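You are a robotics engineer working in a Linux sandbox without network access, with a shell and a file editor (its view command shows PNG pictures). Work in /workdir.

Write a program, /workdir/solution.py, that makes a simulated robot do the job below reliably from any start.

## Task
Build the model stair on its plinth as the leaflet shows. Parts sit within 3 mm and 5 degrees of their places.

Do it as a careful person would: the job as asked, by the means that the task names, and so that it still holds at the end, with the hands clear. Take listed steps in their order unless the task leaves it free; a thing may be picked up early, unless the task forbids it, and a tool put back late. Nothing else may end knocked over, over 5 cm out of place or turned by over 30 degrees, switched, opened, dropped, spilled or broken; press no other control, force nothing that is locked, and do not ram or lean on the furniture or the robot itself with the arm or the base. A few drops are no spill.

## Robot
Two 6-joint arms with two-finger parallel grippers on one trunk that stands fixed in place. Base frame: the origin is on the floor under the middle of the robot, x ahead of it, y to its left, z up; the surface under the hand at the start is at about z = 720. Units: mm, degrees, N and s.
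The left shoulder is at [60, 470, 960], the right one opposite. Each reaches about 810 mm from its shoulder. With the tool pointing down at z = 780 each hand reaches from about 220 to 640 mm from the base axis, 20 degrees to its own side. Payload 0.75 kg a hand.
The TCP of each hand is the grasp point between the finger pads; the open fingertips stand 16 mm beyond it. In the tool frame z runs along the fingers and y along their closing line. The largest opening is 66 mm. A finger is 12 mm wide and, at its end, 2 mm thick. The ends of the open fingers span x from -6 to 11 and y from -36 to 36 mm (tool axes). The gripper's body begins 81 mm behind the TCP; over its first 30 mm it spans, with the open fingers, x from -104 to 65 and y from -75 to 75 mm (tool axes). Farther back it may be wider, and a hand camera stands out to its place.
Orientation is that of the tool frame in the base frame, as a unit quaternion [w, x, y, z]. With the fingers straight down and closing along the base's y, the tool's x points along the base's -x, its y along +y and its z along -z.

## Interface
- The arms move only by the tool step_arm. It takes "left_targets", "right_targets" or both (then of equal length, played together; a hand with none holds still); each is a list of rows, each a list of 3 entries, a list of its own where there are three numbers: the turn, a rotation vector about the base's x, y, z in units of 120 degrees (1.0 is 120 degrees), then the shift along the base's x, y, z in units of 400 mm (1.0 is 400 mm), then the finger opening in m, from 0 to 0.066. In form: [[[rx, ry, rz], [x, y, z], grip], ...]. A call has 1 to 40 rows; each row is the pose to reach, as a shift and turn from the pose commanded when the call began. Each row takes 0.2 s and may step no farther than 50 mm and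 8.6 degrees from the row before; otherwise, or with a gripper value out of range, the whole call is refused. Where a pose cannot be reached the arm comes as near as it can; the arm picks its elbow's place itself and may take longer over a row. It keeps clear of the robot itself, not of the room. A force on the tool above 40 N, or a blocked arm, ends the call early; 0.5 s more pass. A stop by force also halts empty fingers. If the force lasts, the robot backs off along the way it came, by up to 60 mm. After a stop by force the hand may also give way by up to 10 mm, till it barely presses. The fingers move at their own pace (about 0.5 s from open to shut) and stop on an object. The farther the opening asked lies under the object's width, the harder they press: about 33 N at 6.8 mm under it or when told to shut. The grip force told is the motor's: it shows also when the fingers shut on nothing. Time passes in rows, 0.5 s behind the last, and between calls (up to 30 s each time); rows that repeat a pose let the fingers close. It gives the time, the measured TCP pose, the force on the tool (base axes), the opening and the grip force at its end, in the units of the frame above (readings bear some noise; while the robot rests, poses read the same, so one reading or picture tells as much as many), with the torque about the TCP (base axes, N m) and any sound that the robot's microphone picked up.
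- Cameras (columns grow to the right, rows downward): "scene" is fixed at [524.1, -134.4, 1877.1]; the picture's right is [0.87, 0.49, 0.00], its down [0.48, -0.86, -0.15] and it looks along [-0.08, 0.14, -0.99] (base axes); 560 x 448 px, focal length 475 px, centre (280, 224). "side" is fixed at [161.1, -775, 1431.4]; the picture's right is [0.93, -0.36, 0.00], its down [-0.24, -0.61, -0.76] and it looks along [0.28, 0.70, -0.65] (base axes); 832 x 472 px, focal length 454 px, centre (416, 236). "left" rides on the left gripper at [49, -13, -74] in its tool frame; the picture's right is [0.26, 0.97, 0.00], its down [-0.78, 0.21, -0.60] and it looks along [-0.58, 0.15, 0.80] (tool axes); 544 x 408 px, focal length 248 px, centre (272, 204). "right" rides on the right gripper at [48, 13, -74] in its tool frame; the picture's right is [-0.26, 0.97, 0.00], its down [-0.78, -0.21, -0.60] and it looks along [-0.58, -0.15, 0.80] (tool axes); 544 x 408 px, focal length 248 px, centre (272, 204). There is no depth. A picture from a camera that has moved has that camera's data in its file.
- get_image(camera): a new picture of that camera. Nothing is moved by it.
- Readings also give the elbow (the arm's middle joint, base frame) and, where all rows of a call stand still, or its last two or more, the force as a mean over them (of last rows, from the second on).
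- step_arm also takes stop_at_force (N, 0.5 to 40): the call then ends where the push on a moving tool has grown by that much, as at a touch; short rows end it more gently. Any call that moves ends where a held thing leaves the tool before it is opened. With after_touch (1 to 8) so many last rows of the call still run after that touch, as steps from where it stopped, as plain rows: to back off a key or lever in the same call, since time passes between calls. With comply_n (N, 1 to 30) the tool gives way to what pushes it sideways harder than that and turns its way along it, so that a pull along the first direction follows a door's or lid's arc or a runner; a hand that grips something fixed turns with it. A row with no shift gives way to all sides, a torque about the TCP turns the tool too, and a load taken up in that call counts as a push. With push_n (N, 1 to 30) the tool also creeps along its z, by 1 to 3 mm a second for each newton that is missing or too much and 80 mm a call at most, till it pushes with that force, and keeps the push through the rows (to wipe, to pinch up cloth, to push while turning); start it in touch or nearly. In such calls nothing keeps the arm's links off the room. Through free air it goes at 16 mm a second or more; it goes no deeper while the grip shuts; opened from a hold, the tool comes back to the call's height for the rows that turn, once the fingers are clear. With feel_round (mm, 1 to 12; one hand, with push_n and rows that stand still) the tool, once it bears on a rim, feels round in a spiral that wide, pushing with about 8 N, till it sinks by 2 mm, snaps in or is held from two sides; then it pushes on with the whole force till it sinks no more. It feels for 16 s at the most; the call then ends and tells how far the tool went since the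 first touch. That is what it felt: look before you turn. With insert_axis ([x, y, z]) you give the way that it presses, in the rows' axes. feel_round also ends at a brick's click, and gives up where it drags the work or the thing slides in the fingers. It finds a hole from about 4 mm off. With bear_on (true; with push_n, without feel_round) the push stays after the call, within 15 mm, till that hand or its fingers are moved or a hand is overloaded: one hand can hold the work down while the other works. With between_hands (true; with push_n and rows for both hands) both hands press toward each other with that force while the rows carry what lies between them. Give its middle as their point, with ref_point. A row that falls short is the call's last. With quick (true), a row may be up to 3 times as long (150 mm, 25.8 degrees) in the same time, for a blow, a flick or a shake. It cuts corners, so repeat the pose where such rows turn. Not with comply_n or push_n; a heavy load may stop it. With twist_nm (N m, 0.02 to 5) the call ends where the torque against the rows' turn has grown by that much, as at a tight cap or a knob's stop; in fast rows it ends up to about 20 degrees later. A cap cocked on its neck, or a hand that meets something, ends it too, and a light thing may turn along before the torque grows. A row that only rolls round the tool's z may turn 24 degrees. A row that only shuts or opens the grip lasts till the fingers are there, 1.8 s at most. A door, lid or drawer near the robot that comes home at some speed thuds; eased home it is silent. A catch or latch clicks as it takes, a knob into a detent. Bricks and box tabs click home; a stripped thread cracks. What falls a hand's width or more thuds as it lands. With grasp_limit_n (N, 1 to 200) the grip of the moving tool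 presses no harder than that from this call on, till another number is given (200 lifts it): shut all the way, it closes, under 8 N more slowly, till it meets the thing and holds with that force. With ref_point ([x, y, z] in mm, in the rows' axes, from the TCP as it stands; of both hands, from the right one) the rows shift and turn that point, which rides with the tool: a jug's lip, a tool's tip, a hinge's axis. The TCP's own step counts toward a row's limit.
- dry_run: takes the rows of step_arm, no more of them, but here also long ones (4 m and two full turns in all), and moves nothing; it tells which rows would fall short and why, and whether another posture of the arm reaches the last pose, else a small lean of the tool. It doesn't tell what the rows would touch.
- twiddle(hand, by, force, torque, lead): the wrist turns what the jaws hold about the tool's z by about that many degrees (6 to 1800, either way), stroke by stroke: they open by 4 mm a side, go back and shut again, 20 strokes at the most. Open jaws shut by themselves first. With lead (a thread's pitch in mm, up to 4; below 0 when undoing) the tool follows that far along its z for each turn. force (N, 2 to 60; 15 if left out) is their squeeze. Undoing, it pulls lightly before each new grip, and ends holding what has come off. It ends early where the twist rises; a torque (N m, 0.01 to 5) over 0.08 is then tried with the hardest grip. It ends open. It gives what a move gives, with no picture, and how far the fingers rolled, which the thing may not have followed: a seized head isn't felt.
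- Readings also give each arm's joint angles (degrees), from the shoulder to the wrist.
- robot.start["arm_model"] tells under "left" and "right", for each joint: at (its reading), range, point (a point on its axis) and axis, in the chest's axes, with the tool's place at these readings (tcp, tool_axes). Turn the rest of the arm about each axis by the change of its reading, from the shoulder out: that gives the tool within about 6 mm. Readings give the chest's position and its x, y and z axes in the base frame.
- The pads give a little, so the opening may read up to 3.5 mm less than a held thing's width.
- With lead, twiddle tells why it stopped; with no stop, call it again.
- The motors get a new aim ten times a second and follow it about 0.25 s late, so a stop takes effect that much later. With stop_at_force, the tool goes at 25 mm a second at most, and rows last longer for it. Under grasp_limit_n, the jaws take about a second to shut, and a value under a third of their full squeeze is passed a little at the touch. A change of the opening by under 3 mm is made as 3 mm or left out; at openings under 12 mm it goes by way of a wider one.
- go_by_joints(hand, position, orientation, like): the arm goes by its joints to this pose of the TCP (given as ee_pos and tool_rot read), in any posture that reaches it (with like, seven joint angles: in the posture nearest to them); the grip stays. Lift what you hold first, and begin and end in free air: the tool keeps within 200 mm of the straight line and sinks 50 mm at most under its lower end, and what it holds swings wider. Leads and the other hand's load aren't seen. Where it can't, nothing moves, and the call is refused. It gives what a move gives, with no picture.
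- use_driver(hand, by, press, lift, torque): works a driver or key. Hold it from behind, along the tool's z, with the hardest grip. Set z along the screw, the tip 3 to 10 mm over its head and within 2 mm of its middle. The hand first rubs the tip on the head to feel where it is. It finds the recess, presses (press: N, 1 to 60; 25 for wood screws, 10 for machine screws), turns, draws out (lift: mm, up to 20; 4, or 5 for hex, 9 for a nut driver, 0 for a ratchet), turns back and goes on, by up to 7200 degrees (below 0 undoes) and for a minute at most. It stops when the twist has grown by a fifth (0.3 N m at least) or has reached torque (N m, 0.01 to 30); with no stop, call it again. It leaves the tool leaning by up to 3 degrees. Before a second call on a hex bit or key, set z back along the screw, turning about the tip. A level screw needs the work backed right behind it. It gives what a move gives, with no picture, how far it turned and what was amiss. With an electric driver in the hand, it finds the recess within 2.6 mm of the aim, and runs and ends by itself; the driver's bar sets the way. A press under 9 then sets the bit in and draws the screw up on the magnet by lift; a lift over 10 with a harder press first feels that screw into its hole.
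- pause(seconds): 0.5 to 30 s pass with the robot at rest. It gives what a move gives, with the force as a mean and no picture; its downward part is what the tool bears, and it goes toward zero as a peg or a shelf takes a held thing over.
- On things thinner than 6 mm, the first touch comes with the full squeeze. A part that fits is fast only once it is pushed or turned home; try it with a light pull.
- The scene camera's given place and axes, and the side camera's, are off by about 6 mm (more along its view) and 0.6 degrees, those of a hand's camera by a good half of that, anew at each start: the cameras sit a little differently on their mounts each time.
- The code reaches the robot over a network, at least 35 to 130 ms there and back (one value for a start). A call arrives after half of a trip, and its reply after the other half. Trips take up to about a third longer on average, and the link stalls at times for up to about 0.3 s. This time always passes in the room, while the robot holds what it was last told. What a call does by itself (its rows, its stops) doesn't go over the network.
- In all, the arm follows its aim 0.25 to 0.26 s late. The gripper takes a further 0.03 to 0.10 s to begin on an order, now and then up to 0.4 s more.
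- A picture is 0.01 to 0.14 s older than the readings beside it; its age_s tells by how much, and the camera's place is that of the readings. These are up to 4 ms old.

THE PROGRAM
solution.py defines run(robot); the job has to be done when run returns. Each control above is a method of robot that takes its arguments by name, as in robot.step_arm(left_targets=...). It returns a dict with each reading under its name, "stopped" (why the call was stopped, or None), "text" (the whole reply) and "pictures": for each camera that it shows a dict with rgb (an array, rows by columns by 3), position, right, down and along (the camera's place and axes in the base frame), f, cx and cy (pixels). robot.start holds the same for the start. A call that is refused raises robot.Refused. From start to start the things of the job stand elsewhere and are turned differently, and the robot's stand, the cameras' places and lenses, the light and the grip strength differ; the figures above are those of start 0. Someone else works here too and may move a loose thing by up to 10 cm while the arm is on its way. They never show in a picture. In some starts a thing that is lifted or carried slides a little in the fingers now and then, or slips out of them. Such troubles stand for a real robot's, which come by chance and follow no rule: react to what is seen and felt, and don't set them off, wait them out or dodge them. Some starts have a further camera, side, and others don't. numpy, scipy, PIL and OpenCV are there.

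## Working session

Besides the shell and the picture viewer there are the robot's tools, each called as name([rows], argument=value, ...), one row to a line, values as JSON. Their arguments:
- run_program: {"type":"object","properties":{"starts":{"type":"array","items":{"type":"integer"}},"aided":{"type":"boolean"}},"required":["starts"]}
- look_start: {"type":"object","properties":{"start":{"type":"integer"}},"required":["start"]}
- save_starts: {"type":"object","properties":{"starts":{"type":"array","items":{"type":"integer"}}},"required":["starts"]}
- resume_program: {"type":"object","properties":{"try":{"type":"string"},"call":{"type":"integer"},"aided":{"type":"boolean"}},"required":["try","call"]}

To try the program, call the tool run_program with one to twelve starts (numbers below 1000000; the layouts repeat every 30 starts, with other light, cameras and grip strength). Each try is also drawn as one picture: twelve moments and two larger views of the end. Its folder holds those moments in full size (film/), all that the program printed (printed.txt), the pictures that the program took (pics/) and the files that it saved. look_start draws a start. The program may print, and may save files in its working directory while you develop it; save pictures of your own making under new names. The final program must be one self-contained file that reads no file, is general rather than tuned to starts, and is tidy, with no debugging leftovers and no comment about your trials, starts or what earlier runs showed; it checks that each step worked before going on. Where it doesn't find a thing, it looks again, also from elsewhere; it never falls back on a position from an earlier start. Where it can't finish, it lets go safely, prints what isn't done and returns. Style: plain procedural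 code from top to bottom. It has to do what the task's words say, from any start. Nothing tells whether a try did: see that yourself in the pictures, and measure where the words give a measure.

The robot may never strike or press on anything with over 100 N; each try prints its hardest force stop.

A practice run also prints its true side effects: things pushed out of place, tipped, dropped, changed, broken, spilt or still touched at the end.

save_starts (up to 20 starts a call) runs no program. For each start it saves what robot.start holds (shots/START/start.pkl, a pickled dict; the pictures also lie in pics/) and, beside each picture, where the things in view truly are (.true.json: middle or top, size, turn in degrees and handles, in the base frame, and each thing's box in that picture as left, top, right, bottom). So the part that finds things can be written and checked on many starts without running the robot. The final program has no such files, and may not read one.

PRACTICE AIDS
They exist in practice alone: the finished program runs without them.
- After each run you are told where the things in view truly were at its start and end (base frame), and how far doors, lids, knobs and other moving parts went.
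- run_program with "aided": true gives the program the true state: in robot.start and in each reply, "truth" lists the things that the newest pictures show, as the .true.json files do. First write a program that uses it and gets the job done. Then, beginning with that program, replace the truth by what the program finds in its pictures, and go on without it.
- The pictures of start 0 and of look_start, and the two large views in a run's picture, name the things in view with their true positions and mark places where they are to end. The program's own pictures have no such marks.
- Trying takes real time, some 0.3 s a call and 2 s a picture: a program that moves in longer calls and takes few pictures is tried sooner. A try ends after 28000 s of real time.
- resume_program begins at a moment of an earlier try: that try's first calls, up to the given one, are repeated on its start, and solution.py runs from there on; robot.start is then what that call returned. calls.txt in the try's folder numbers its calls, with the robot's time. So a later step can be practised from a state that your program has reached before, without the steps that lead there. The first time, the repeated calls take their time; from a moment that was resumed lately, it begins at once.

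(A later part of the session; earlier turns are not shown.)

run_program(starts=[161,162,163,164,165,166,167,168,169,170,171,172], aided=false)

```text
start 161: the program ran to its end; ended at 1847 s after 1021 calls; force stops 0; side effects: none; picture: runs/055_start161/film.png
truly, at the start (base frame, mm): plain string middle [465.0, -360.0, 790.0], turned -90.0 degrees; bored string middle [525.0, -360.0, 790.0], turned -90.0 degrees; riser middle [465.0, 272.0, 739.0], turned -90.0 degrees; tread middle [305.0, 334.0, 732.0], turned -93.0 degrees; spindle middle [355.0, -285.0, 786.0], turned -90.0 degrees; riser middle [465.0, 234.0, 739.0], turned -90.0 degrees; tread middle [304.0, 253.0, 732.0], turned -88.0 degrees; spindle middle [355.0, -325.0, 786.0], turned -90.0 degrees; riser middle [465.0, 196.0, 739.0], turned -90.0 degrees; tread middle [301.0, 174.0, 732.0], turned -92.0 degrees; spindle middle [355.0, -365.0, 786.0], turned -90.0 degrees; riser middle [465.0, 158.0, 739.0], turned -90.0 degrees; tread middle [302.0, 90.0, 732.0], turned -82.0 degrees; spindle middle [355.0, -405.0, 786.0], turned -90.0 degrees; handrail middle [577.0, 13.0, 728.0], turned 94.0 degrees; short newel post middle [307.0, -480.0, 804.0], turned -90.0 degrees
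truly, at the end (base frame, mm): plain string middle [423.0, -51.0, 796.0], turned -90.0 degrees; bored string middle [507.0, -51.0, 796.0], turned -90.0 degrees; riser middle [465.0, -101.0, 839.0], turned 90.0 degrees; tread middle [466.0, -27.0, 798.0], turned -90.0 degrees; spindle middle [507.0, 17.0, 814.0], turned 29.0 degrees; riser middle [465.0, -57.0, 809.0], turned -90.0 degrees; tread middle [465.0, 17.0, 768.0], turned -90.0 degrees; spindle middle [507.0, -26.0, 844.0], turned 51.0 degrees; riser middle [466.0, -13.0, 779.0], turned -90.0 degrees; tread middle [466.0, -115.0, 858.0], turned -90.0 degrees; spindle middle [507.0, -70.0, 874.0], turned -10.0 degrees; riser middle [465.0, 31.0, 749.0], turned -90.0 degrees; tread middle [465.0, -71.0, 828.0], turned -90.0 degrees; spindle middle [507.0, -114.0, 904.0], turned 171.0 degrees; handrail middle [507.0, -49.0, 923.0], turned -90.0 degrees; short newel post middle [507.0, 58.0, 804.0], turned -90.0 degrees
The stair is built.

start 162: the program ran to its end; ended at 1793 s after 958 calls; force stops 0; side effects: none; picture: runs/055_start162/film.png
truly, at the start (base frame, mm): plain string middle [565.0, -310.0, 790.0], turned -90.0 degrees; bored string middle [625.0, -310.0, 790.0], turned -90.0 degrees; riser middle [565.0, 322.0, 739.0], turned -90.0 degrees; tread middle [417.0, 396.0, 732.0], turned -91.0 degrees; spindle middle [455.0, -235.0, 786.0], turned -90.0 degrees; riser middle [565.0, 284.0, 739.0], turned -90.0 degrees; tread middle [404.0, 308.0, 732.0], turned -91.0 degrees; spindle middle [455.0, -275.0, 786.0], turned -90.0 degrees; riser middle [565.0, 246.0, 739.0], turned -90.0 degrees; tread middle [407.0, 215.0, 732.0], turned -94.0 degrees; spindle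 middle [455.0, -315.0, 786.0], turned -90.0 degrees; riser middle [565.0, 208.0, 739.0], turned -90.0 degrees; tread middle [402.0, 141.0, 732.0], turned -90.0 degrees; spindle middle [455.0, -355.0, 786.0], turned -90.0 degrees; handrail middle [435.0, -64.0, 728.0], turned -87.0 degrees; short newel post middle [407.0, -430.0, 804.0], turned -90.0 degrees
truly, at the end (base frame, mm): plain string middle [523.0, -1.0, 796.0], turned -90.0 degrees; bored string middle [607.0, -1.0, 796.0], turned -90.0 degrees; riser middle [565.0, -51.0, 839.0], turned 90.0 degrees; tread middle [565.0, -20.0, 828.0], turned -89.0 degrees; spindle middle [607.0, 68.0, 814.0], turned 54.0 degrees; riser middle [565.0, -7.0, 809.0], turned -90.0 degrees; tread middle [565.0, -64.0, 858.0], turned -90.0 degrees; spindle middle [607.0, 23.0, 844.0], turned -51.0 degrees; riser middle [565.0, 37.0, 779.0], turned -90.0 degrees; tread middle [566.0, 23.0, 798.0], turned -90.0 degrees; spindle middle [607.0, -20.0, 874.0], turned 29.0 degrees; riser middle [565.0, 81.0, 749.0], turned -89.0 degrees; tread middle [566.0, 68.0, 768.0], turned -90.0 degrees; spindle middle [607.0, -64.0, 904.0], turned -150.0 degrees; handrail middle [607.0, 1.0, 923.0], turned -90.0 degrees; short newel post middle [607.0, 108.0, 804.0], turned 90.0 degrees
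The stair is built.

start 163: the program ran to its end; ended at 1773 s after 933 calls; force stops 0; side effects: none; picture: runs/055_start163/film.png
truly, at the start (base frame, mm): plain string middle [465.0, -360.0, 790.0], turned -90.0 degrees; bored string middle [525.0, -360.0, 790.0], turned -90.0 degrees; riser middle [465.0, 272.0, 739.0], turned -90.0 degrees; tread middle [291.0, 334.0, 732.0], turned -87.0 degrees; spindle middle [355.0, -285.0, 786.0], turned -90.0 degrees; riser middle [465.0, 234.0, 739.0], turned -90.0 degrees; tread middle [294.0, 260.0, 732.0], turned -91.0 degrees; spindle middle [355.0, -325.0, 786.0], turned -90.0 degrees; riser middle [465.0, 196.0, 739.0], turned -90.0 degrees; tread middle [308.0, 175.0, 732.0], turned -89.0 degrees; spindle middle [355.0, -365.0, 786.0], turned -90.0 degrees; riser middle [465.0, 158.0, 739.0], turned -90.0 degrees; tread middle [313.0, 92.0, 732.0], turned -86.0 degrees; spindle middle [355.0, -405.0, 786.0], turned -90.0 degrees; handrail middle [255.0, -286.0, 728.0], turned -88.0 degrees; short newel post middle [307.0, -480.0, 804.0], turned -90.0 degrees
truly, at the end (base frame, mm): plain string middle [423.0, -51.0, 796.0], turned -90.0 degrees; bored string middle [507.0, -51.0, 796.0], turned -90.0 degrees; riser middle [465.0, -100.0, 839.0], turned 90.0 degrees; tread middle [465.0, -115.0, 858.0], turned -90.0 degrees; spindle middle [507.0, 18.0, 814.0], turned 28.0 degrees; riser middle [465.0, -57.0, 809.0], turned -90.0 degrees; tread middle [465.0, 18.0, 768.0], turned -90.0 degrees; spindle middle [507.0, -26.0, 844.0], turned 73.0 degrees; riser middle [465.0, -13.0, 779.0], turned -90.0 degrees; tread middle [466.0, -26.0, 798.0], turned -90.0 degrees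; spindle middle [507.0, -70.0, 874.0], turned 11.0 degrees; riser middle [465.0, 32.0, 749.0], turned -90.0 degrees; tread middle [466.0, -70.0, 828.0], turned -90.0 degrees; spindle middle [507.0, -114.0, 904.0], turned 11.0 degrees; handrail middle [507.0, -49.0, 923.0], turned -90.0 degrees; short newel post middle [507.0, 58.0, 804.0], turned -90.0 degrees
The stair is built.

start 164: the program ran to its end; ended at 2852 s after 1293 calls; force stops 0; side effects: none; picture: runs/055_start164/film.png
truly, at the start (base frame, mm): plain string middle [565.0, -260.0, 790.0], turned -90.0 degrees; bored string middle [625.0, -260.0, 790.0], turned -90.0 degrees; riser middle [565.0, 372.0, 739.0], turned -90.0 degrees; tread middle [399.0, 444.0, 732.0], turned -97.0 degrees; spindle middle [455.0, -185.0, 786.0], turned -90.0 degrees; riser middle [565.0, 334.0, 739.0], turned -90.0 degrees; tread middle [399.0, 347.0, 732.0], turned -90.0 degrees; spindle middle [455.0, -225.0, 786.0], turned -90.0 degrees; riser middle [565.0, 296.0, 739.0], turned -90.0 degrees; tread middle [407.0, 272.0, 732.0], turned -93.0 degrees; spindle middle [455.0, -265.0, 786.0], turned -90.0 degrees; riser middle [565.0, 258.0, 739.0], turned -90.0 degrees; tread middle [402.0, 190.0, 732.0], turned -90.0 degrees; spindle middle [455.0, -305.0, 786.0], turned -90.0 degrees; handrail middle [416.0, -7.0, 728.0], turned -98.0 degrees; short newel post middle [407.0, -380.0, 804.0], turned -90.0 degrees
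truly, at the end (base frame, mm): plain string middle [523.0, 49.0, 796.0], turned -90.0 degrees; bored string middle [607.0, 49.0, 796.0], turned -90.0 degrees; riser middle [565.0, -2.0, 839.0], turned -90.0 degrees; tread middle [565.0, -14.0, 858.0], turned -90.0 degrees; spindle middle [607.0, 117.0, 814.0], turned 56.0 degrees; riser middle [565.0, 43.0, 809.0], turned -90.0 degrees; tread middle [565.0, 29.0, 828.0], turned -90.0 degrees; spindle middle [611.0, 71.0, 844.0], turned 78.0 degrees; riser middle [565.0, 87.0, 779.0], turned 90.0 degrees; tread middle [565.0, 73.0, 798.0], turned -90.0 degrees; spindle middle [604.0, 24.0, 874.0], turned -12.0 degrees; riser middle [565.0, 131.0, 749.0], turned -90.0 degrees; tread middle [565.0, 117.0, 768.0], turned -90.0 degrees; spindle middle [605.0, -8.0, 904.0], turned -7.0 degrees; handrail middle [598.0, 53.0, 887.0], turned -85.0 degrees; short newel post middle [607.0, 158.0, 804.0], turned -88.0 degrees
Not done: spindle 2, handrail, lower cap, upper cap

start 165: the program ran to its end; ended at 1784 s after 929 calls; force stops 0; side effects: none; picture: runs/055_start165/film.png
truly, at the start (base frame, mm): plain string middle [465.0, -410.0, 790.0], turned -90.0 degrees; bored string middle [525.0, -410.0, 790.0], turned -90.0 degrees; riser middle [465.0, 222.0, 739.0], turned -90.0 degrees; tread middle [302.0, 292.0, 732.0], turned -90.0 degrees; spindle middle [355.0, -335.0, 786.0], turned -90.0 degrees; riser middle [465.0, 184.0, 739.0], turned -90.0 degrees; tread middle [307.0, 200.0, 732.0], turned -86.0 degrees; spindle middle [355.0, -375.0, 786.0], turned -90.0 degrees; riser middle [465.0, 146.0, 739.0], turned -90.0 degrees; tread middle [304.0, 116.0, 732.0], turned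 -86.0 degrees; spindle middle [355.0, -415.0, 786.0], turned -90.0 degrees; riser middle [465.0, 108.0, 739.0], turned -90.0 degrees; tread middle [302.0, 40.0, 732.0], turned -90.0 degrees; spindle middle [355.0, -455.0, 786.0], turned -90.0 degrees; handrail middle [345.0, -161.0, 728.0], turned -95.0 degrees; short newel post middle [307.0, -530.0, 804.0], turned -90.0 degrees
truly, at the end (base frame, mm): plain string middle [423.0, -101.0, 796.0], turned -90.0 degrees; bored string middle [507.0, -101.0, 796.0], turned -90.0 degrees; riser middle [466.0, -151.0, 839.0], turned 90.0 degrees; tread middle [465.0, -164.0, 858.0], turned -90.0 degrees; spindle middle [507.0, -33.0, 814.0], turned 92.0 degrees; riser middle [465.0, -107.0, 809.0], turned 90.0 degrees; tread middle [466.0, -76.0, 798.0], turned -90.0 degrees; spindle middle [507.0, -77.0, 844.0], turned 91.0 degrees; riser middle [465.0, -63.0, 779.0], turned 90.0 degrees; tread middle [465.0, -33.0, 768.0], turned -90.0 degrees; spindle middle [507.0, -121.0, 874.0], turned 11.0 degrees; riser middle [465.0, -19.0, 749.0], turned -90.0 degrees; tread middle [466.0, -121.0, 828.0], turned -90.0 degrees; spindle middle [507.0, -165.0, 904.0], turned -9.0 degrees; handrail middle [507.0, -99.0, 923.0], turned -90.0 degrees; short newel post middle [507.0, 8.0, 804.0], turned -90.0 degrees
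The stair is built.

start 166: the program ran to its end; ended at 1837 s after 1004 calls; force stops 0; side effects: none; picture: runs/055_start166/film.png
truly, at the start (base frame, mm): plain string middle [515.0, -360.0, 790.0], turned -90.0 degrees; bored string middle [575.0, -360.0, 790.0], turned -90.0 degrees; riser middle [515.0, 272.0, 739.0], turned -90.0 degrees; tread middle [356.0, 336.0, 732.0], turned -85.0 degrees; spindle middle [405.0, -285.0, 786.0], turned -90.0 degrees; riser middle [515.0, 234.0, 739.0], turned -90.0 degrees; tread middle [354.0, 251.0, 732.0], turned -81.0 degrees; spindle middle [405.0, -325.0, 786.0], turned -90.0 degrees; riser middle [515.0, 196.0, 739.0], turned -90.0 degrees; tread middle [345.0, 168.0, 732.0], turned -92.0 degrees; spindle middle [405.0, -365.0, 786.0], turned -90.0 degrees; riser middle [515.0, 158.0, 739.0], turned -90.0 degrees; tread middle [352.0, 90.0, 732.0], turned -90.0 degrees; spindle middle [405.0, -405.0, 786.0], turned -90.0 degrees; handrail middle [404.0, -98.0, 728.0], turned -93.0 degrees; short newel post middle [357.0, -480.0, 804.0], turned -90.0 degrees
truly, at the end (base frame, mm): plain string middle [473.0, -51.0, 797.0], turned -90.0 degrees; bored string middle [557.0, -51.0, 796.0], turned -90.0 degrees; riser middle [515.0, -101.0, 839.0], turned 90.0 degrees; tread middle [515.0, -71.0, 828.0], turned -90.0 degrees; spindle middle [557.0, 17.0, 814.0], turned 9.0 degrees; riser middle [515.0, -57.0, 809.0], turned 90.0 degrees; tread middle [515.0, 18.0, 768.0], turned -90.0 degrees; spindle middle [557.0, -26.0, 844.0], turned 30.0 degrees; riser middle [515.0, -13.0, 779.0], turned -90.0 degrees; tread middle [515.0, -27.0, 798.0], turned -90.0 degrees; spindle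 middle [557.0, -70.0, 874.0], turned 30.0 degrees; riser middle [515.0, 31.0, 749.0], turned -90.0 degrees; tread middle [515.0, -114.0, 858.0], turned -90.0 degrees; spindle middle [557.0, -114.0, 904.0], turned 11.0 degrees; handrail middle [557.0, -49.0, 923.0], turned -90.0 degrees; short newel post middle [557.0, 58.0, 804.0], turned -90.0 degrees
The stair is built.

start 167: the program ran to its end; ended at 2019 s after 1045 calls; force stops 0; side effects: none; picture: runs/055_start167/film.png
truly, at the start (base frame, mm): plain string middle [465.0, -260.0, 790.0], turned -90.0 degrees; bored string middle [525.0, -260.0, 790.0], turned -90.0 degrees; riser middle [465.0, 372.0, 739.0], turned -90.0 degrees; tread middle [301.0, 439.0, 732.0], turned -91.0 degrees; spindle middle [355.0, -185.0, 786.0], turned -90.0 degrees; riser middle [465.0, 334.0, 739.0], turned -90.0 degrees; tread middle [312.0, 358.0, 732.0], turned -85.0 degrees; spindle middle [355.0, -225.0, 786.0], turned -90.0 degrees; riser middle [465.0, 296.0, 739.0], turned -90.0 degrees; tread middle [305.0, 263.0, 732.0], turned -85.0 degrees; spindle middle [355.0, -265.0, 786.0], turned -90.0 degrees; riser middle [465.0, 258.0, 739.0], turned -90.0 degrees; tread middle [302.0, 190.0, 732.0], turned -90.0 degrees; spindle middle [355.0, -305.0, 786.0], turned -90.0 degrees; handrail middle [321.0, -19.0, 728.0], turned -87.0 degrees; short newel post middle [307.0, -380.0, 804.0], turned -90.0 degrees
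truly, at the end (base frame, mm): plain string middle [423.0, 49.0, 796.0], turned -90.0 degrees; bored string middle [507.0, 49.0, 796.0], turned -90.0 degrees; riser middle [465.0, -2.0, 839.0], turned 90.0 degrees; tread middle [466.0, 117.0, 768.0], turned -91.0 degrees; spindle middle [507.0, 117.0, 814.0], turned -33.0 degrees; riser middle [465.0, 42.0, 809.0], turned -90.0 degrees; tread middle [465.0, 73.0, 798.0], turned -90.0 degrees; spindle middle [507.0, 73.0, 844.0], turned -51.0 degrees; riser middle [465.0, 86.0, 779.0], turned 90.0 degrees; tread middle [465.0, 29.0, 828.0], turned -90.0 degrees; spindle middle [507.0, 29.0, 874.0], turned -11.0 degrees; riser middle [465.0, 131.0, 749.0], turned -90.0 degrees; tread middle [465.0, -15.0, 858.0], turned -90.0 degrees; spindle middle [507.0, -15.0, 904.0], turned -169.0 degrees; handrail middle [507.0, 51.0, 923.0], turned -90.0 degrees; short newel post middle [507.0, 158.0, 804.0], turned -90.0 degrees
The stair is built.

start 168: the program ran to its end; ended at 1804 s after 970 calls; force stops 0; side effects: none; picture: runs/055_start168/film.png
truly, at the start (base frame, mm): plain string middle [565.0, -260.0, 790.0], turned -90.0 degrees; bored string middle [625.0, -260.0, 790.0], turned -90.0 degrees; riser middle [565.0, 372.0, 739.0], turned -90.0 degrees; tread middle [396.0, 427.0, 732.0], turned -89.0 degrees; spindle middle [455.0, -185.0, 786.0], turned -90.0 degrees; riser middle [565.0, 334.0, 739.0], turned -90.0 degrees; tread middle [391.0, 348.0, 732.0], turned -88.0 degrees; spindle middle [455.0, -225.0, 786.0], turned -90.0 degrees; riser middle [565.0, 296.0, 739.0], turned -90.0 degrees; tread middle [413.0, 264.0, 732.0], turned -91.0 degrees; spindle middle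 [455.0, -265.0, 786.0], turned -90.0 degrees; riser middle [565.0, 258.0, 739.0], turned -90.0 degrees; tread middle [402.0, 191.0, 732.0], turned -90.0 degrees; spindle middle [455.0, -305.0, 786.0], turned -90.0 degrees; handrail middle [574.0, -142.0, 728.0], turned -1.0 degrees; short newel post middle [407.0, -380.0, 804.0], turned -90.0 degrees
truly, at the end (base frame, mm): plain string middle [523.0, 49.0, 796.0], turned -90.0 degrees; bored string middle [607.0, 49.0, 796.0], turned -90.0 degrees; riser middle [565.0, -1.0, 839.0], turned -90.0 degrees; tread middle [565.0, 29.0, 828.0], turned -90.0 degrees; spindle middle [607.0, 118.0, 814.0], turned 90.0 degrees; riser middle [565.0, 43.0, 809.0], turned -90.0 degrees; tread middle [565.0, -15.0, 858.0], turned -90.0 degrees; spindle middle [607.0, 74.0, 844.0], turned 108.0 degrees; riser middle [565.0, 87.0, 779.0], turned -90.0 degrees; tread middle [565.0, 74.0, 798.0], turned -90.0 degrees; spindle middle [607.0, 30.0, 874.0], turned -13.0 degrees; riser middle [565.0, 131.0, 749.0], turned -90.0 degrees; tread middle [566.0, 118.0, 768.0], turned -90.0 degrees; spindle middle [607.0, -14.0, 904.0], turned -11.0 degrees; handrail middle [607.0, 51.0, 923.0], turned -90.0 degrees; short newel post middle [607.0, 158.0, 804.0], turned 91.0 degrees
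The stair is built.

start 169: the program ran to its end; ended at 1833 s after 926 calls; force stops 0; side effects: none; picture: runs/055_start169/film.png
truly, at the start (base frame, mm): plain string middle [465.0, -210.0, 790.0], turned -90.0 degrees; bored string middle [525.0, -210.0, 790.0], turned -90.0 degrees; riser middle [465.0, 422.0, 739.0], turned -90.0 degrees; tread middle [315.0, 479.0, 732.0], turned -90.0 degrees; spindle middle [355.0, -135.0, 786.0], turned -90.0 degrees; riser middle [465.0, 384.0, 739.0], turned -90.0 degrees; tread middle [301.0, 405.0, 732.0], turned -89.0 degrees; spindle middle [355.0, -175.0, 786.0], turned -90.0 degrees; riser middle [465.0, 346.0, 739.0], turned -90.0 degrees; tread middle [312.0, 332.0, 732.0], turned -87.0 degrees; spindle middle [355.0, -215.0, 786.0], turned -90.0 degrees; riser middle [465.0, 308.0, 739.0], turned -90.0 degrees; tread middle [302.0, 240.0, 732.0], turned -90.0 degrees; spindle middle [355.0, -255.0, 786.0], turned -90.0 degrees; handrail middle [340.0, 32.0, 728.0], turned 92.0 degrees; short newel post middle [307.0, -330.0, 804.0], turned -90.0 degrees
truly, at the end (base frame, mm): plain string middle [423.0, 99.0, 796.0], turned -90.0 degrees; bored string middle [507.0, 99.0, 796.0], turned -90.0 degrees; riser middle [465.0, 49.0, 839.0], turned -90.0 degrees; tread middle [465.0, 167.0, 768.0], turned -90.0 degrees; spindle middle [507.0, 167.0, 814.0], turned 8.0 degrees; riser middle [465.0, 92.0, 809.0], turned -90.0 degrees; tread middle [465.0, 123.0, 798.0], turned -90.0 degrees; spindle middle [507.0, 123.0, 844.0], turned -10.0 degrees; riser middle [465.0, 137.0, 779.0], turned -90.0 degrees; tread middle [465.0, 36.0, 858.0], turned -90.0 degrees; spindle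 middle [507.0, 80.0, 874.0], turned 10.0 degrees; riser middle [465.0, 181.0, 749.0], turned -90.0 degrees; tread middle [466.0, 80.0, 828.0], turned -90.0 degrees; spindle middle [507.0, 36.0, 904.0], turned 149.0 degrees; handrail middle [507.0, 101.0, 923.0], turned -90.0 degrees; newel cap middle [507.0, 208.0, 892.0], turned 90.0 degrees
The stair is built.

start 170: the program ran to its end; ended at 1689 s after 874 calls; force stops 0; side effects: none; picture: runs/055_start170/film.png
truly, at the start (base frame, mm): plain string middle [465.0, -310.0, 790.0], turned -90.0 degrees; bored string middle [525.0, -310.0, 790.0], turned -90.0 degrees; riser middle [465.0, 322.0, 739.0], turned -90.0 degrees; tread middle [311.0, 388.0, 732.0], turned -90.0 degrees; spindle middle [355.0, -235.0, 786.0], turned -90.0 degrees; riser middle [465.0, 284.0, 739.0], turned -90.0 degrees; tread middle [302.0, 308.0, 732.0], turned -90.0 degrees; spindle middle [355.0, -275.0, 786.0], turned -90.0 degrees; riser middle [465.0, 246.0, 739.0], turned -90.0 degrees; tread middle [309.0, 224.0, 732.0], turned -102.0 degrees; spindle middle [355.0, -315.0, 786.0], turned -90.0 degrees; riser middle [465.0, 208.0, 739.0], turned -90.0 degrees; tread middle [291.0, 139.0, 732.0], turned -93.0 degrees; spindle middle [355.0, -355.0, 786.0], turned -90.0 degrees; handrail middle [366.0, -59.0, 728.0], turned -91.0 degrees; short newel post middle [307.0, -430.0, 804.0], turned -90.0 degrees
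truly, at the end (base frame, mm): plain string middle [423.0, -1.0, 797.0], turned -90.0 degrees; bored string middle [507.0, -1.0, 796.0], turned -90.0 degrees; riser middle [465.0, -51.0, 839.0], turned -90.0 degrees; tread middle [465.0, 67.0, 768.0], turned -90.0 degrees; spindle middle [507.0, 67.0, 814.0], turned -50.0 degrees; riser middle [465.0, -7.0, 809.0], turned -90.0 degrees; tread middle [465.0, 23.0, 798.0], turned -90.0 degrees; spindle middle [507.0, 23.0, 844.0], turned 50.0 degrees; riser middle [465.0, 37.0, 779.0], turned 90.0 degrees; tread middle [465.0, -21.0, 828.0], turned -90.0 degrees; spindle middle [507.0, -20.0, 874.0], turned 11.0 degrees; riser middle [465.0, 81.0, 749.0], turned 90.0 degrees; tread middle [465.0, -65.0, 858.0], turned -90.0 degrees; spindle middle [507.0, -65.0, 904.0], turned -10.0 degrees; handrail middle [507.0, 1.0, 923.0], turned -90.0 degrees; short newel post middle [507.0, 108.0, 804.0], turned -90.0 degrees
The stair is built.

start 171: the program ran to its end; ended at 1743 s after 902 calls; force stops 0; side effects: none; picture: runs/055_start171/film.png
truly, at the start (base frame, mm): plain string middle [465.0, -210.0, 790.0], turned -90.0 degrees; bored string middle [525.0, -210.0, 790.0], turned -90.0 degrees; riser middle [465.0, 422.0, 739.0], turned -90.0 degrees; tread middle [289.0, 494.0, 732.0], turned -92.0 degrees; spindle middle [355.0, -135.0, 786.0], turned -90.0 degrees; riser middle [465.0, 384.0, 739.0], turned -90.0 degrees; tread middle [299.0, 416.0, 732.0], turned -84.0 degrees; spindle middle [355.0, -175.0, 786.0], turned -90.0 degrees; riser middle [465.0, 346.0, 739.0], turned -90.0 degrees; tread middle [305.0, 325.0, 732.0], turned -88.0 degrees; spindle middle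 [355.0, -215.0, 786.0], turned -90.0 degrees; riser middle [465.0, 308.0, 739.0], turned -90.0 degrees; tread middle [303.0, 247.0, 732.0], turned -83.0 degrees; spindle middle [355.0, -255.0, 786.0], turned -90.0 degrees; handrail middle [362.0, 34.0, 728.0], turned -89.0 degrees; short newel post middle [307.0, -330.0, 804.0], turned -90.0 degrees
truly, at the end (base frame, mm): plain string middle [423.0, 99.0, 797.0], turned -90.0 degrees; bored string middle [507.0, 99.0, 796.0], turned -90.0 degrees; riser middle [465.0, 49.0, 839.0], turned -90.0 degrees; tread middle [465.0, 35.0, 858.0], turned -90.0 degrees; spindle middle [507.0, 167.0, 814.0], turned 9.0 degrees; riser middle [465.0, 92.0, 809.0], turned -90.0 degrees; tread middle [465.0, 123.0, 798.0], turned -90.0 degrees; spindle middle [507.0, 123.0, 844.0], turned -30.0 degrees; riser middle [465.0, 136.0, 779.0], turned -90.0 degrees; tread middle [465.0, 79.0, 828.0], turned -90.0 degrees; spindle middle [507.0, 79.0, 874.0], turned 11.0 degrees; tread middle [465.0, 167.0, 768.0], turned -90.0 degrees; spindle middle [507.0, 35.0, 904.0], turned 150.0 degrees; handrail middle [507.0, 101.0, 923.0], turned -90.0 degrees; short newel post middle [507.0, 208.0, 804.0], turned -90.0 degrees; newel cap middle [507.0, 208.0, 892.0], turned 0.0 degrees
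The stair is built.

start 172: the program ran to its end; ended at 1673 s after 899 calls; force stops 0; side effects: none; picture: runs/055_start172/film.png
truly, at the start (base frame, mm): plain string middle [515.0, -310.0, 790.0], turned -90.0 degrees; bored string middle [575.0, -310.0, 790.0], turned -90.0 degrees; riser middle [515.0, 322.0, 739.0], turned -90.0 degrees; tread middle [352.0, 392.0, 732.0], turned -90.0 degrees; spindle middle [405.0, -235.0, 786.0], turned -90.0 degrees; riser middle [515.0, 284.0, 739.0], turned -90.0 degrees; tread middle [346.0, 299.0, 732.0], turned -87.0 degrees; spindle middle [405.0, -275.0, 786.0], turned -90.0 degrees; riser middle [515.0, 246.0, 739.0], turned -90.0 degrees; tread middle [361.0, 217.0, 732.0], turned -85.0 degrees; spindle middle [405.0, -315.0, 786.0], turned -90.0 degrees; riser middle [515.0, 208.0, 739.0], turned -90.0 degrees; tread middle [366.0, 141.0, 732.0], turned -89.0 degrees; spindle middle [405.0, -355.0, 786.0], turned -90.0 degrees; handrail middle [389.0, -68.0, 728.0], turned 73.0 degrees; short newel post middle [357.0, -430.0, 804.0], turned -90.0 degrees
truly, at the end (base frame, mm): plain string middle [472.0, -1.0, 797.0], turned -90.0 degrees; bored string middle [557.0, -1.0, 796.0], turned -90.0 degrees; riser middle [515.0, -51.0, 839.0], turned 90.0 degrees; tread middle [514.0, -64.0, 858.0], turned -90.0 degrees; spindle middle [557.0, 68.0, 814.0], turned 9.0 degrees; riser middle [515.0, -7.0, 809.0], turned -90.0 degrees; tread middle [515.0, -21.0, 828.0], turned -90.0 degrees; spindle middle [557.0, 23.0, 844.0], turned 10.0 degrees; riser middle [515.0, 37.0, 779.0], turned -90.0 degrees; tread middle [514.0, 67.0, 768.0], turned -90.0 degrees; spindle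 middle [557.0, -21.0, 874.0], turned 11.0 degrees; riser middle [515.0, 81.0, 749.0], turned -90.0 degrees; tread middle [515.0, 23.0, 798.0], turned -90.0 degrees; spindle middle [557.0, -64.0, 904.0], turned -149.0 degrees; handrail middle [557.0, 0.0, 923.0], turned -90.0 degrees; short newel post middle [557.0, 108.0, 804.0], turned -89.0 degrees
The stair is built.
```

```bash
cd /workdir; grep -h splay runs/055*/log.txt | sed 's/.*splay//' | tr '\n' ' '; echo; awk '/STATE handrail/{p=1} p' runs/055_start164/log.txt | grep -v '#' | grep -vE 'wider None|travel|posts' | cut -c1-190 | head -90
```

```text
 [ 0.51 -0.11]  [-0.13 -0.24]  [-0.22 -0.03]  [-0.03 -0.14]  [-0.23 -0.01]  [-0.02  0.34]  [-0.32  0.03]  [-0.05  0.04]  [0.11 0.03]  [-0.05 -0.02]  [-0.11  0.06]  [-0.01 -0.14]  [ 0.01 -0.11]  [-0.08  0.1 ]  [-0.11  0.14]  [-0.12  0.15]  [0.04 0.29]  [0.1  0.14]  [-0.06  0.04]  [ 0.06 -0.08]  [-0.05 -0.04]  [-0.12  0.06]  [ 0.16 -0.06]  [-0.01 -0.08]  [0.41 0.29]  [0.3  0.01]  [0.17 0.1 ]  [0.21 0.3 ]  [0.31 0.03]  [ 0.12 -0.11]  [5.53 5.5 ]  [-0.05  0.06]  [ 0.3  -0.09]  [0.31 0.  ]  [0.2  0.09]  [0.21 0.05]  [0.31 0.15]  [ 0.24 -0.1 ]  [-0.06 -0.06]  [-0.01  0.12]  [0.32 0.03]  [ 0.31 -0.01]  [0.09 0.15]  [0.1  0.17]  [ 0.35 -0.08]  [0.03 0.04]  [-0.02  0.13]  [-0.03  0.06] 
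[913 1833|1813] STATE handrail call 913
[917 1847|1824] inspect V11 handrail [0.61 0.6  0.33 0.32 0.32 0.31] [ 0. -0. -7.] [-150.  -57.    9.] TRUE None
[917 1847|1825] PLAN handrail 0 0 0 left at [ 0. -2.  6.] dir [ 0.  -0.5 -0.9] cl [-1.  0. -0.]
[921 1867|1830]    wider handrail 0.81 0.81 [ 0.9  -2.87  4.42 -0.35  0.39 -0.25]
[927 1876|1833]   seen handrail [ 0.66 -3.1   5.6  -0.96  1.14 -0.16]
[928 1878|1834]   closed 14.8 for 15.8 tool moved [-0.77  0.38  1.18  0.06  0.08 -0.07]
[930 1880|1836]   in hand [-1.24 -0.19  2.71 -0.29  0.27 -0.21] 14.8
[930 1880|1836] PLAN handrail 0.12 0 0 left at [-0. -2.  9.] dir [ 0.  -0.5 -0.9] cl [-1.  0. -0.]
[934 1897|1848]    wider handrail 0.58 0.6 [-0.44 -0.38 -2.94  1.13 -0.95  0.62]
[934 1897|1858]   at 0.58 [ 0.69  1.05 67.7   1.31 -0.51  0.74]
[937 1910|1865]    wider handrail 0.62 0.64 [-0.24  2.05 -1.77  0.11 -0.76  0.43]
[937 1910|1865]   at 0.62 [-0.95 -1.74 57.5  -0.21 -0.68  0.22]
[941 1916|1869]   lower 0 42.35 0 h 38.09 off [-0.62  0.13 37.34  0.43  0.18 -0.11] F [-10.0, 3.5, -3.0]
[944 1918|1872]    wider handrail 0.58 0.58 [-0.27  0.21 -0.44  8.4  -0.13  0.32]
[944 1918|1872]   lower 0 30.09 0 h 36.83 off [-1.06  2.38 21.    8.72  0.19  0.32] F [19.8, -8.3, -2.5]
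[947 1925|1877]    wider handrail 0.6 0.6 [-0.18 -3.39 -0.3   8.9  -0.67 -0.55]
[947 1925|1877]   lower 1 28.83 0 h 36.87 off [-0.86  5.2  19.9   9.34  0.11 -0.47] F [-1.6, 1.5, -4.5]
[951 1937|1884]    wider handrail 0.58 0.58 [-0.12  0.78 -2.92  6.71 -0.35 -0.  ]
[951 1937|1884]   lower 2 28.87 0 h 36.81 off [-0.99  2.45 25.26  6.44  0.   -0.03] F [-10.8, 4.8, -1.9]
[955 1948|1890]    wider handrail 0.54 0.54 [-0.03 -0.45 -3.17  7.6  -0.05 -0.14]
[955 1948|1890]   lower 3 28.81 0 h 34.72 off [ 0.78  2.79 21.43  7.38  0.39 -0.14] F [23.9, -8.5, -7.0]
[958 1953|1896]    wider handrail 0.62 0.62 [ 0.09 -0.53  0.93  0.06  0.01  0.1 ]
[958 1953|1896]   at 0.62 [ 3.06  6.   50.1   0.13  0.46  0.66]
[961 1957|1900]    wider handrail 0.59 0.59 [ 0.09  0.15  0.39  0.08 -0.    0.05]
[961 1957|1900]   at 0.59 [ 4.75  6.98 48.95  0.25  0.13  0.6 ]
[965 1963|1904]   lower 0 40.69 0 h 40.12 off [ 5.84  7.3  39.9  -0.13  0.09  0.66] F [18.4, -4.9, -2.7]
[968 1966|1906]   lower 0 33.12 0 h 34.0 off [ 4.78  8.47 32.26  1.    0.41  0.71] F [-10.0, 7.2, -0.2]
[971 1969|1909]   lower 0 26.0 0 h 31.44 off [ 7.59  9.07 29.88  0.9   0.26  0.74] F [13.0, -1.3, 0.2]
[974 1972|1911]   lower 1 23.44 0 h 28.8 off [ 7.62 11.71 26.12  1.53  0.56  0.89] F [-12.3, 7.4, 3.3]
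[977 1980|1917]   lower 2 20.8 0 h 28.55 off [ 9.92 14.56 27.87 -0.39 -0.13  1.26] F [0.2, 3.6, 2.3]
[980 1989|1923]   lower 3 20.55 0 h 29.17 off [10.83 14.75 27.96 -0.71  0.16  1.29] F [21.0, -3.8, -0.4]
[983 1992|1928]    wider handrail 0.61 0.61 [ 0.05 -0.13  0.5  -0.   -0.19  0.11]
[983 1992|1929]   at 0.61 [ 7.1  10.48 51.04  0.3   0.08  1.3 ]
[986 1996|1933]    wider handrail 0.6 0.6 [-0.08 -0.2  -0.19  0.05 -0.21  0.13]
[986 1996|1933]   at 0.6 [ 7.23  9.84 50.71 -0.1  -0.04  1.03]
[990 2003|1939]   lower 0 41.69 0 h 42.64 off [ 7.66 10.1  42.28 -0.21  0.06  0.94] F [17.5, -4.1, -2.7]
[993 2006|1943]   lower 0 35.64 0 h 39.47 off [ 7.67  9.91 39.28 -0.11 -0.22  0.87] F [4.0, 0.9, 0.8]
[996 2009|1947]   lower 0 32.47 0 h 38.76 off [ 9.31 10.65 38.19 -0.33 -0.11  0.96] F [2.3, 2.7, 2.8]
[999 2012|1952]   lower 1 30.76 0 h 29.68 off [ 9.41 11.5  29.64  0.02  0.3   1.26] F [22.4, -4.7, -3.2]
[1002 2015|1957]   lower 0 21.68 0 h 30.88 off [ 9.93 12.11 30.07 -0.47  0.19  0.97] F [9.0, 0.3, 2.2]
[1005 2018|1962]   lower 1 22.88 0 h 31.64 off [10.15 13.57 29.95 -0.98 -0.1   1.4 ] F [19.6, -3.7, -1.2]
[1008 2026|1971]   lower 2 23.64 0 h 31.37 off [10.64 13.54 30.05 -0.76 -0.37  1.47] F [20.4, -4.2, -1.6]
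[1011 2034|1982]   lower 3 23.37 0 h 31.22 off [10.94 12.81 30.04 -0.68  0.15  1.14] F [20.1, -3.8, 1.0]
[1014 2038|1989]    wider handrail 0.59 0.58 [ 0.03 -0.36  0.57  0.07  0.17 -0.09]
[1014 2038|1989]   at 0.59 [ 3.38  7.36 51.04  0.36  0.35  0.57]
[1017 2041|1995]    wider handrail 0.58 0.58 [-0.02 -0.07  0.35  0.04 -0.31  0.2 ]
[1017 2041|1995]   at 0.58 [ 5.08  7.11 52.2   0.05  0.06  0.92]
[1021 2047|2001]   lower 0 44.43 0 h 46.54 off [ 6.    8.34 46.5  -0.02  0.05  0.5 ] F [-9.8, 6.1, 0.3]
[1024 2050|2005]   lower 0 39.54 0 h 46.35 off [ 8.61  9.25 45.51 -0.49  0.02  0.76] F [-0.2, 4.0, 2.8]
[1027 2053|2010]    wider handrail 0.58 0.58 [ 0.01 -0.26  0.32  0.06  0.06 -0.04]
[1027 2053|2010]   at 0.58 [ 4.52  6.88 48.51  0.54  0.42  0.61]
[1030 2056|2015]    wider handrail 0.59 0.59 [-0.01 -0.26  0.3   0.02 -0.39  0.24]
[1030 2056|2016]   at 0.59 [ 5.5   6.65 54.39  0.11  0.05  0.82]
[1034 2063|2022]   lower 0 41.89 0 h 41.83 off [ 5.58  8.04 41.45  0.21  0.41  0.61] F [-17.7, 10.9, 0.7]
[1037 2066|2026]   lower 0 34.83 0 h 38.66 off [ 7.51  8.79 38.65 -0.   -0.02  0.77] F [-17.4, 10.7, 3.7]
[1040 2069|2030]   lower 0 30.66 0 h 31.73 off [ 7.68 10.43 31.44 -0.17  0.01  1.34] F [3.5, 3.1, 0.1]
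[1043 2072|2041]   lower 0 23.73 0 h 31.87 off [ 7.66 10.71 31.18 -0.4  -0.1   0.88] F [13.5, -0.8, 2.0]
[1046 2076|2046]   lower 1 23.87 0 h 31.34 off [ 9.05 11.09 30.62 -0.42 -0.35  1.03] F [20.0, -3.9, 2.0]
[1049 2083|2055]   lower 2 23.34 0 h 31.79 off [ 9.7  12.1  30.43 -0.79 -0.55  1.44] F [20.0, -3.1, 0.3]
[1052 2091|2065]   lower 3 23.79 0 h 31.36 off [ 9.18 11.84 30.33 -0.59 -0.74  1.33] F [1.0, 5.9, 2.1]
[1055 2095|2071]    wider handrail 0.57 0.56 [ 0.07 -0.49  0.53 -0.    0.04  0.06]
[1055 2095|2071]   at 0.57 [ 3.4   6.57 47.53  0.46  0.33  0.76]
[1058 2099|2076]    wider handrail 0.58 0.58 [ 0.02  0.01  0.3   0.12  0.08 -0.06]
[1058 2099|2077]   at 0.58 [ 5.02  6.5  48.95  0.09  0.43  0.5 ]
[1062 2104|2084]   lower 0 37.73 0 h 45.32 off [ 6.43  7.89 44.69 -0.36 -0.04  0.8 ] F [-0.2, 4.4, 3.0]
[1066 2109|2092] PLAN handrail 1.12 0 0 left at [ 0. -6. 14.] dir [ 0.  -0.9 -0.4] cl [-1.  0. -0.] -> right at [  1. -42.   8.] dir [0.9 0.5 0. ] cl [-0.  0. -1.]
[1072 2129|2105]    wider handrail 0.58 0.59 [ 0.11 -0.31 -0.98 -0.08  0.47  0.58]
[1076 2136|2109]   seen handrail [ 0.21  0.15 -0.15  0.16  0.34  0.8 ]
[1077 2137|2109]   closed 16.0 for 17.0 tool moved [-0.17  0.17  0.3  -0.   -0.04  0.16]
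[1080 2141|2112]    wider handrail 0.51 0.51 [ 0.23  0.25  0.19 -0.33 -0.22 -0.03]
[1080 2141|2112]    wider handrail 0.51 0.51 [ 0.11  0.78 -0.03 -0.35 -0.18 -0.07]
[1080 2141|2112]   in hand [ 0.27 -0.25  0.2  -0.02  0.36 -0.32] 16.0
[1080 2141|2112] PLAN handrail 1.25 0 0 right at [  1. -42.   8.] dir [0.9 0.5 0. ] cl [-0.  0. -1.]
[1086 2163|2126]    wider handrail 0.64 0.64 [ 0.02  0.06 -0.27 -0.07 -1.12  0.41]
[1086 2163|2126]   at 0.64 [ 0.47 -1.34 70.45 -0.22 -1.11  0.3 ]
[1089 2168|2130]    wider handrail 0.64 0.64 [ 0.23 -1.58  0.97 -0.04 -0.31  0.06]
[1089 2168|2130]   at 0.64 [-0.13 -0.97 48.54 -0.36  0.05  0.17]
[1093 2175|2134]   lower 0 39.24 0 h 36.58 off [-0.03  0.5  36.29 -0.17 -0.18  0.14] F [2.1, 2.8, -2.1]
[1096 2177|2136]   lower 0 28.58 0 h 24.59 off [-0.92  0.64 24.16 -0.25  0.13  0.29] F [6.2, 7.1, -4.2]
[1099 2181|2138]   lower 0 16.59 0 h 15.48 off [-0.11  0.78 15.29  0.11  0.02  0.16] F [4.6, 4.7, -1.9]
[1102 2183|2141]   lower 0 7.48 0 h 3.5 off [-0.27 -0.73  2.68 -0.48  0.22  0.05] F [1.2, 2.7, -2.1]
[1105 2186|2145]   lower 0 -2 0 h -0.52 off [-0.31  0.53 -1.57 -0.61 -0.32  0.27] F [-4.4, -4.2, -0.9]
[1110 2193|2151]    wider handrail 0.59 0.59 [-1.48 -1.79 -0.86 -4.6  -3.65  5.39]
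[1110 2193|2151] PUT handrail 0.59 [-1.28 -1.43 -0.98 -4.73 -2.46  4.56]
[1113 2210|2156]    wider handrail 0.5 0.49 [-0.42 -1.24  0.32 -4.81  0.55  0.46]
[1113 2210|2156]    wider handrail 0.5 0.49 [-1.81 -1.78  0.86 -4.84  1.15  0.14]
[1113 2210|2156] PUT handrail 0.5 [-0.06 -0.61 -1.84 -4.59  0.11  0.21]
[1115 2217|2159]    wider handrail 0.56 0.53 [-2.05  1.92  0.33  1.15  1.69  0.3 ]
[1115 2217|2159] PUT handrail 0.56 [-1.69  0.08  0.29  0.2   0.87  0.87]
[1117 2217|2161] AMISS short post
```

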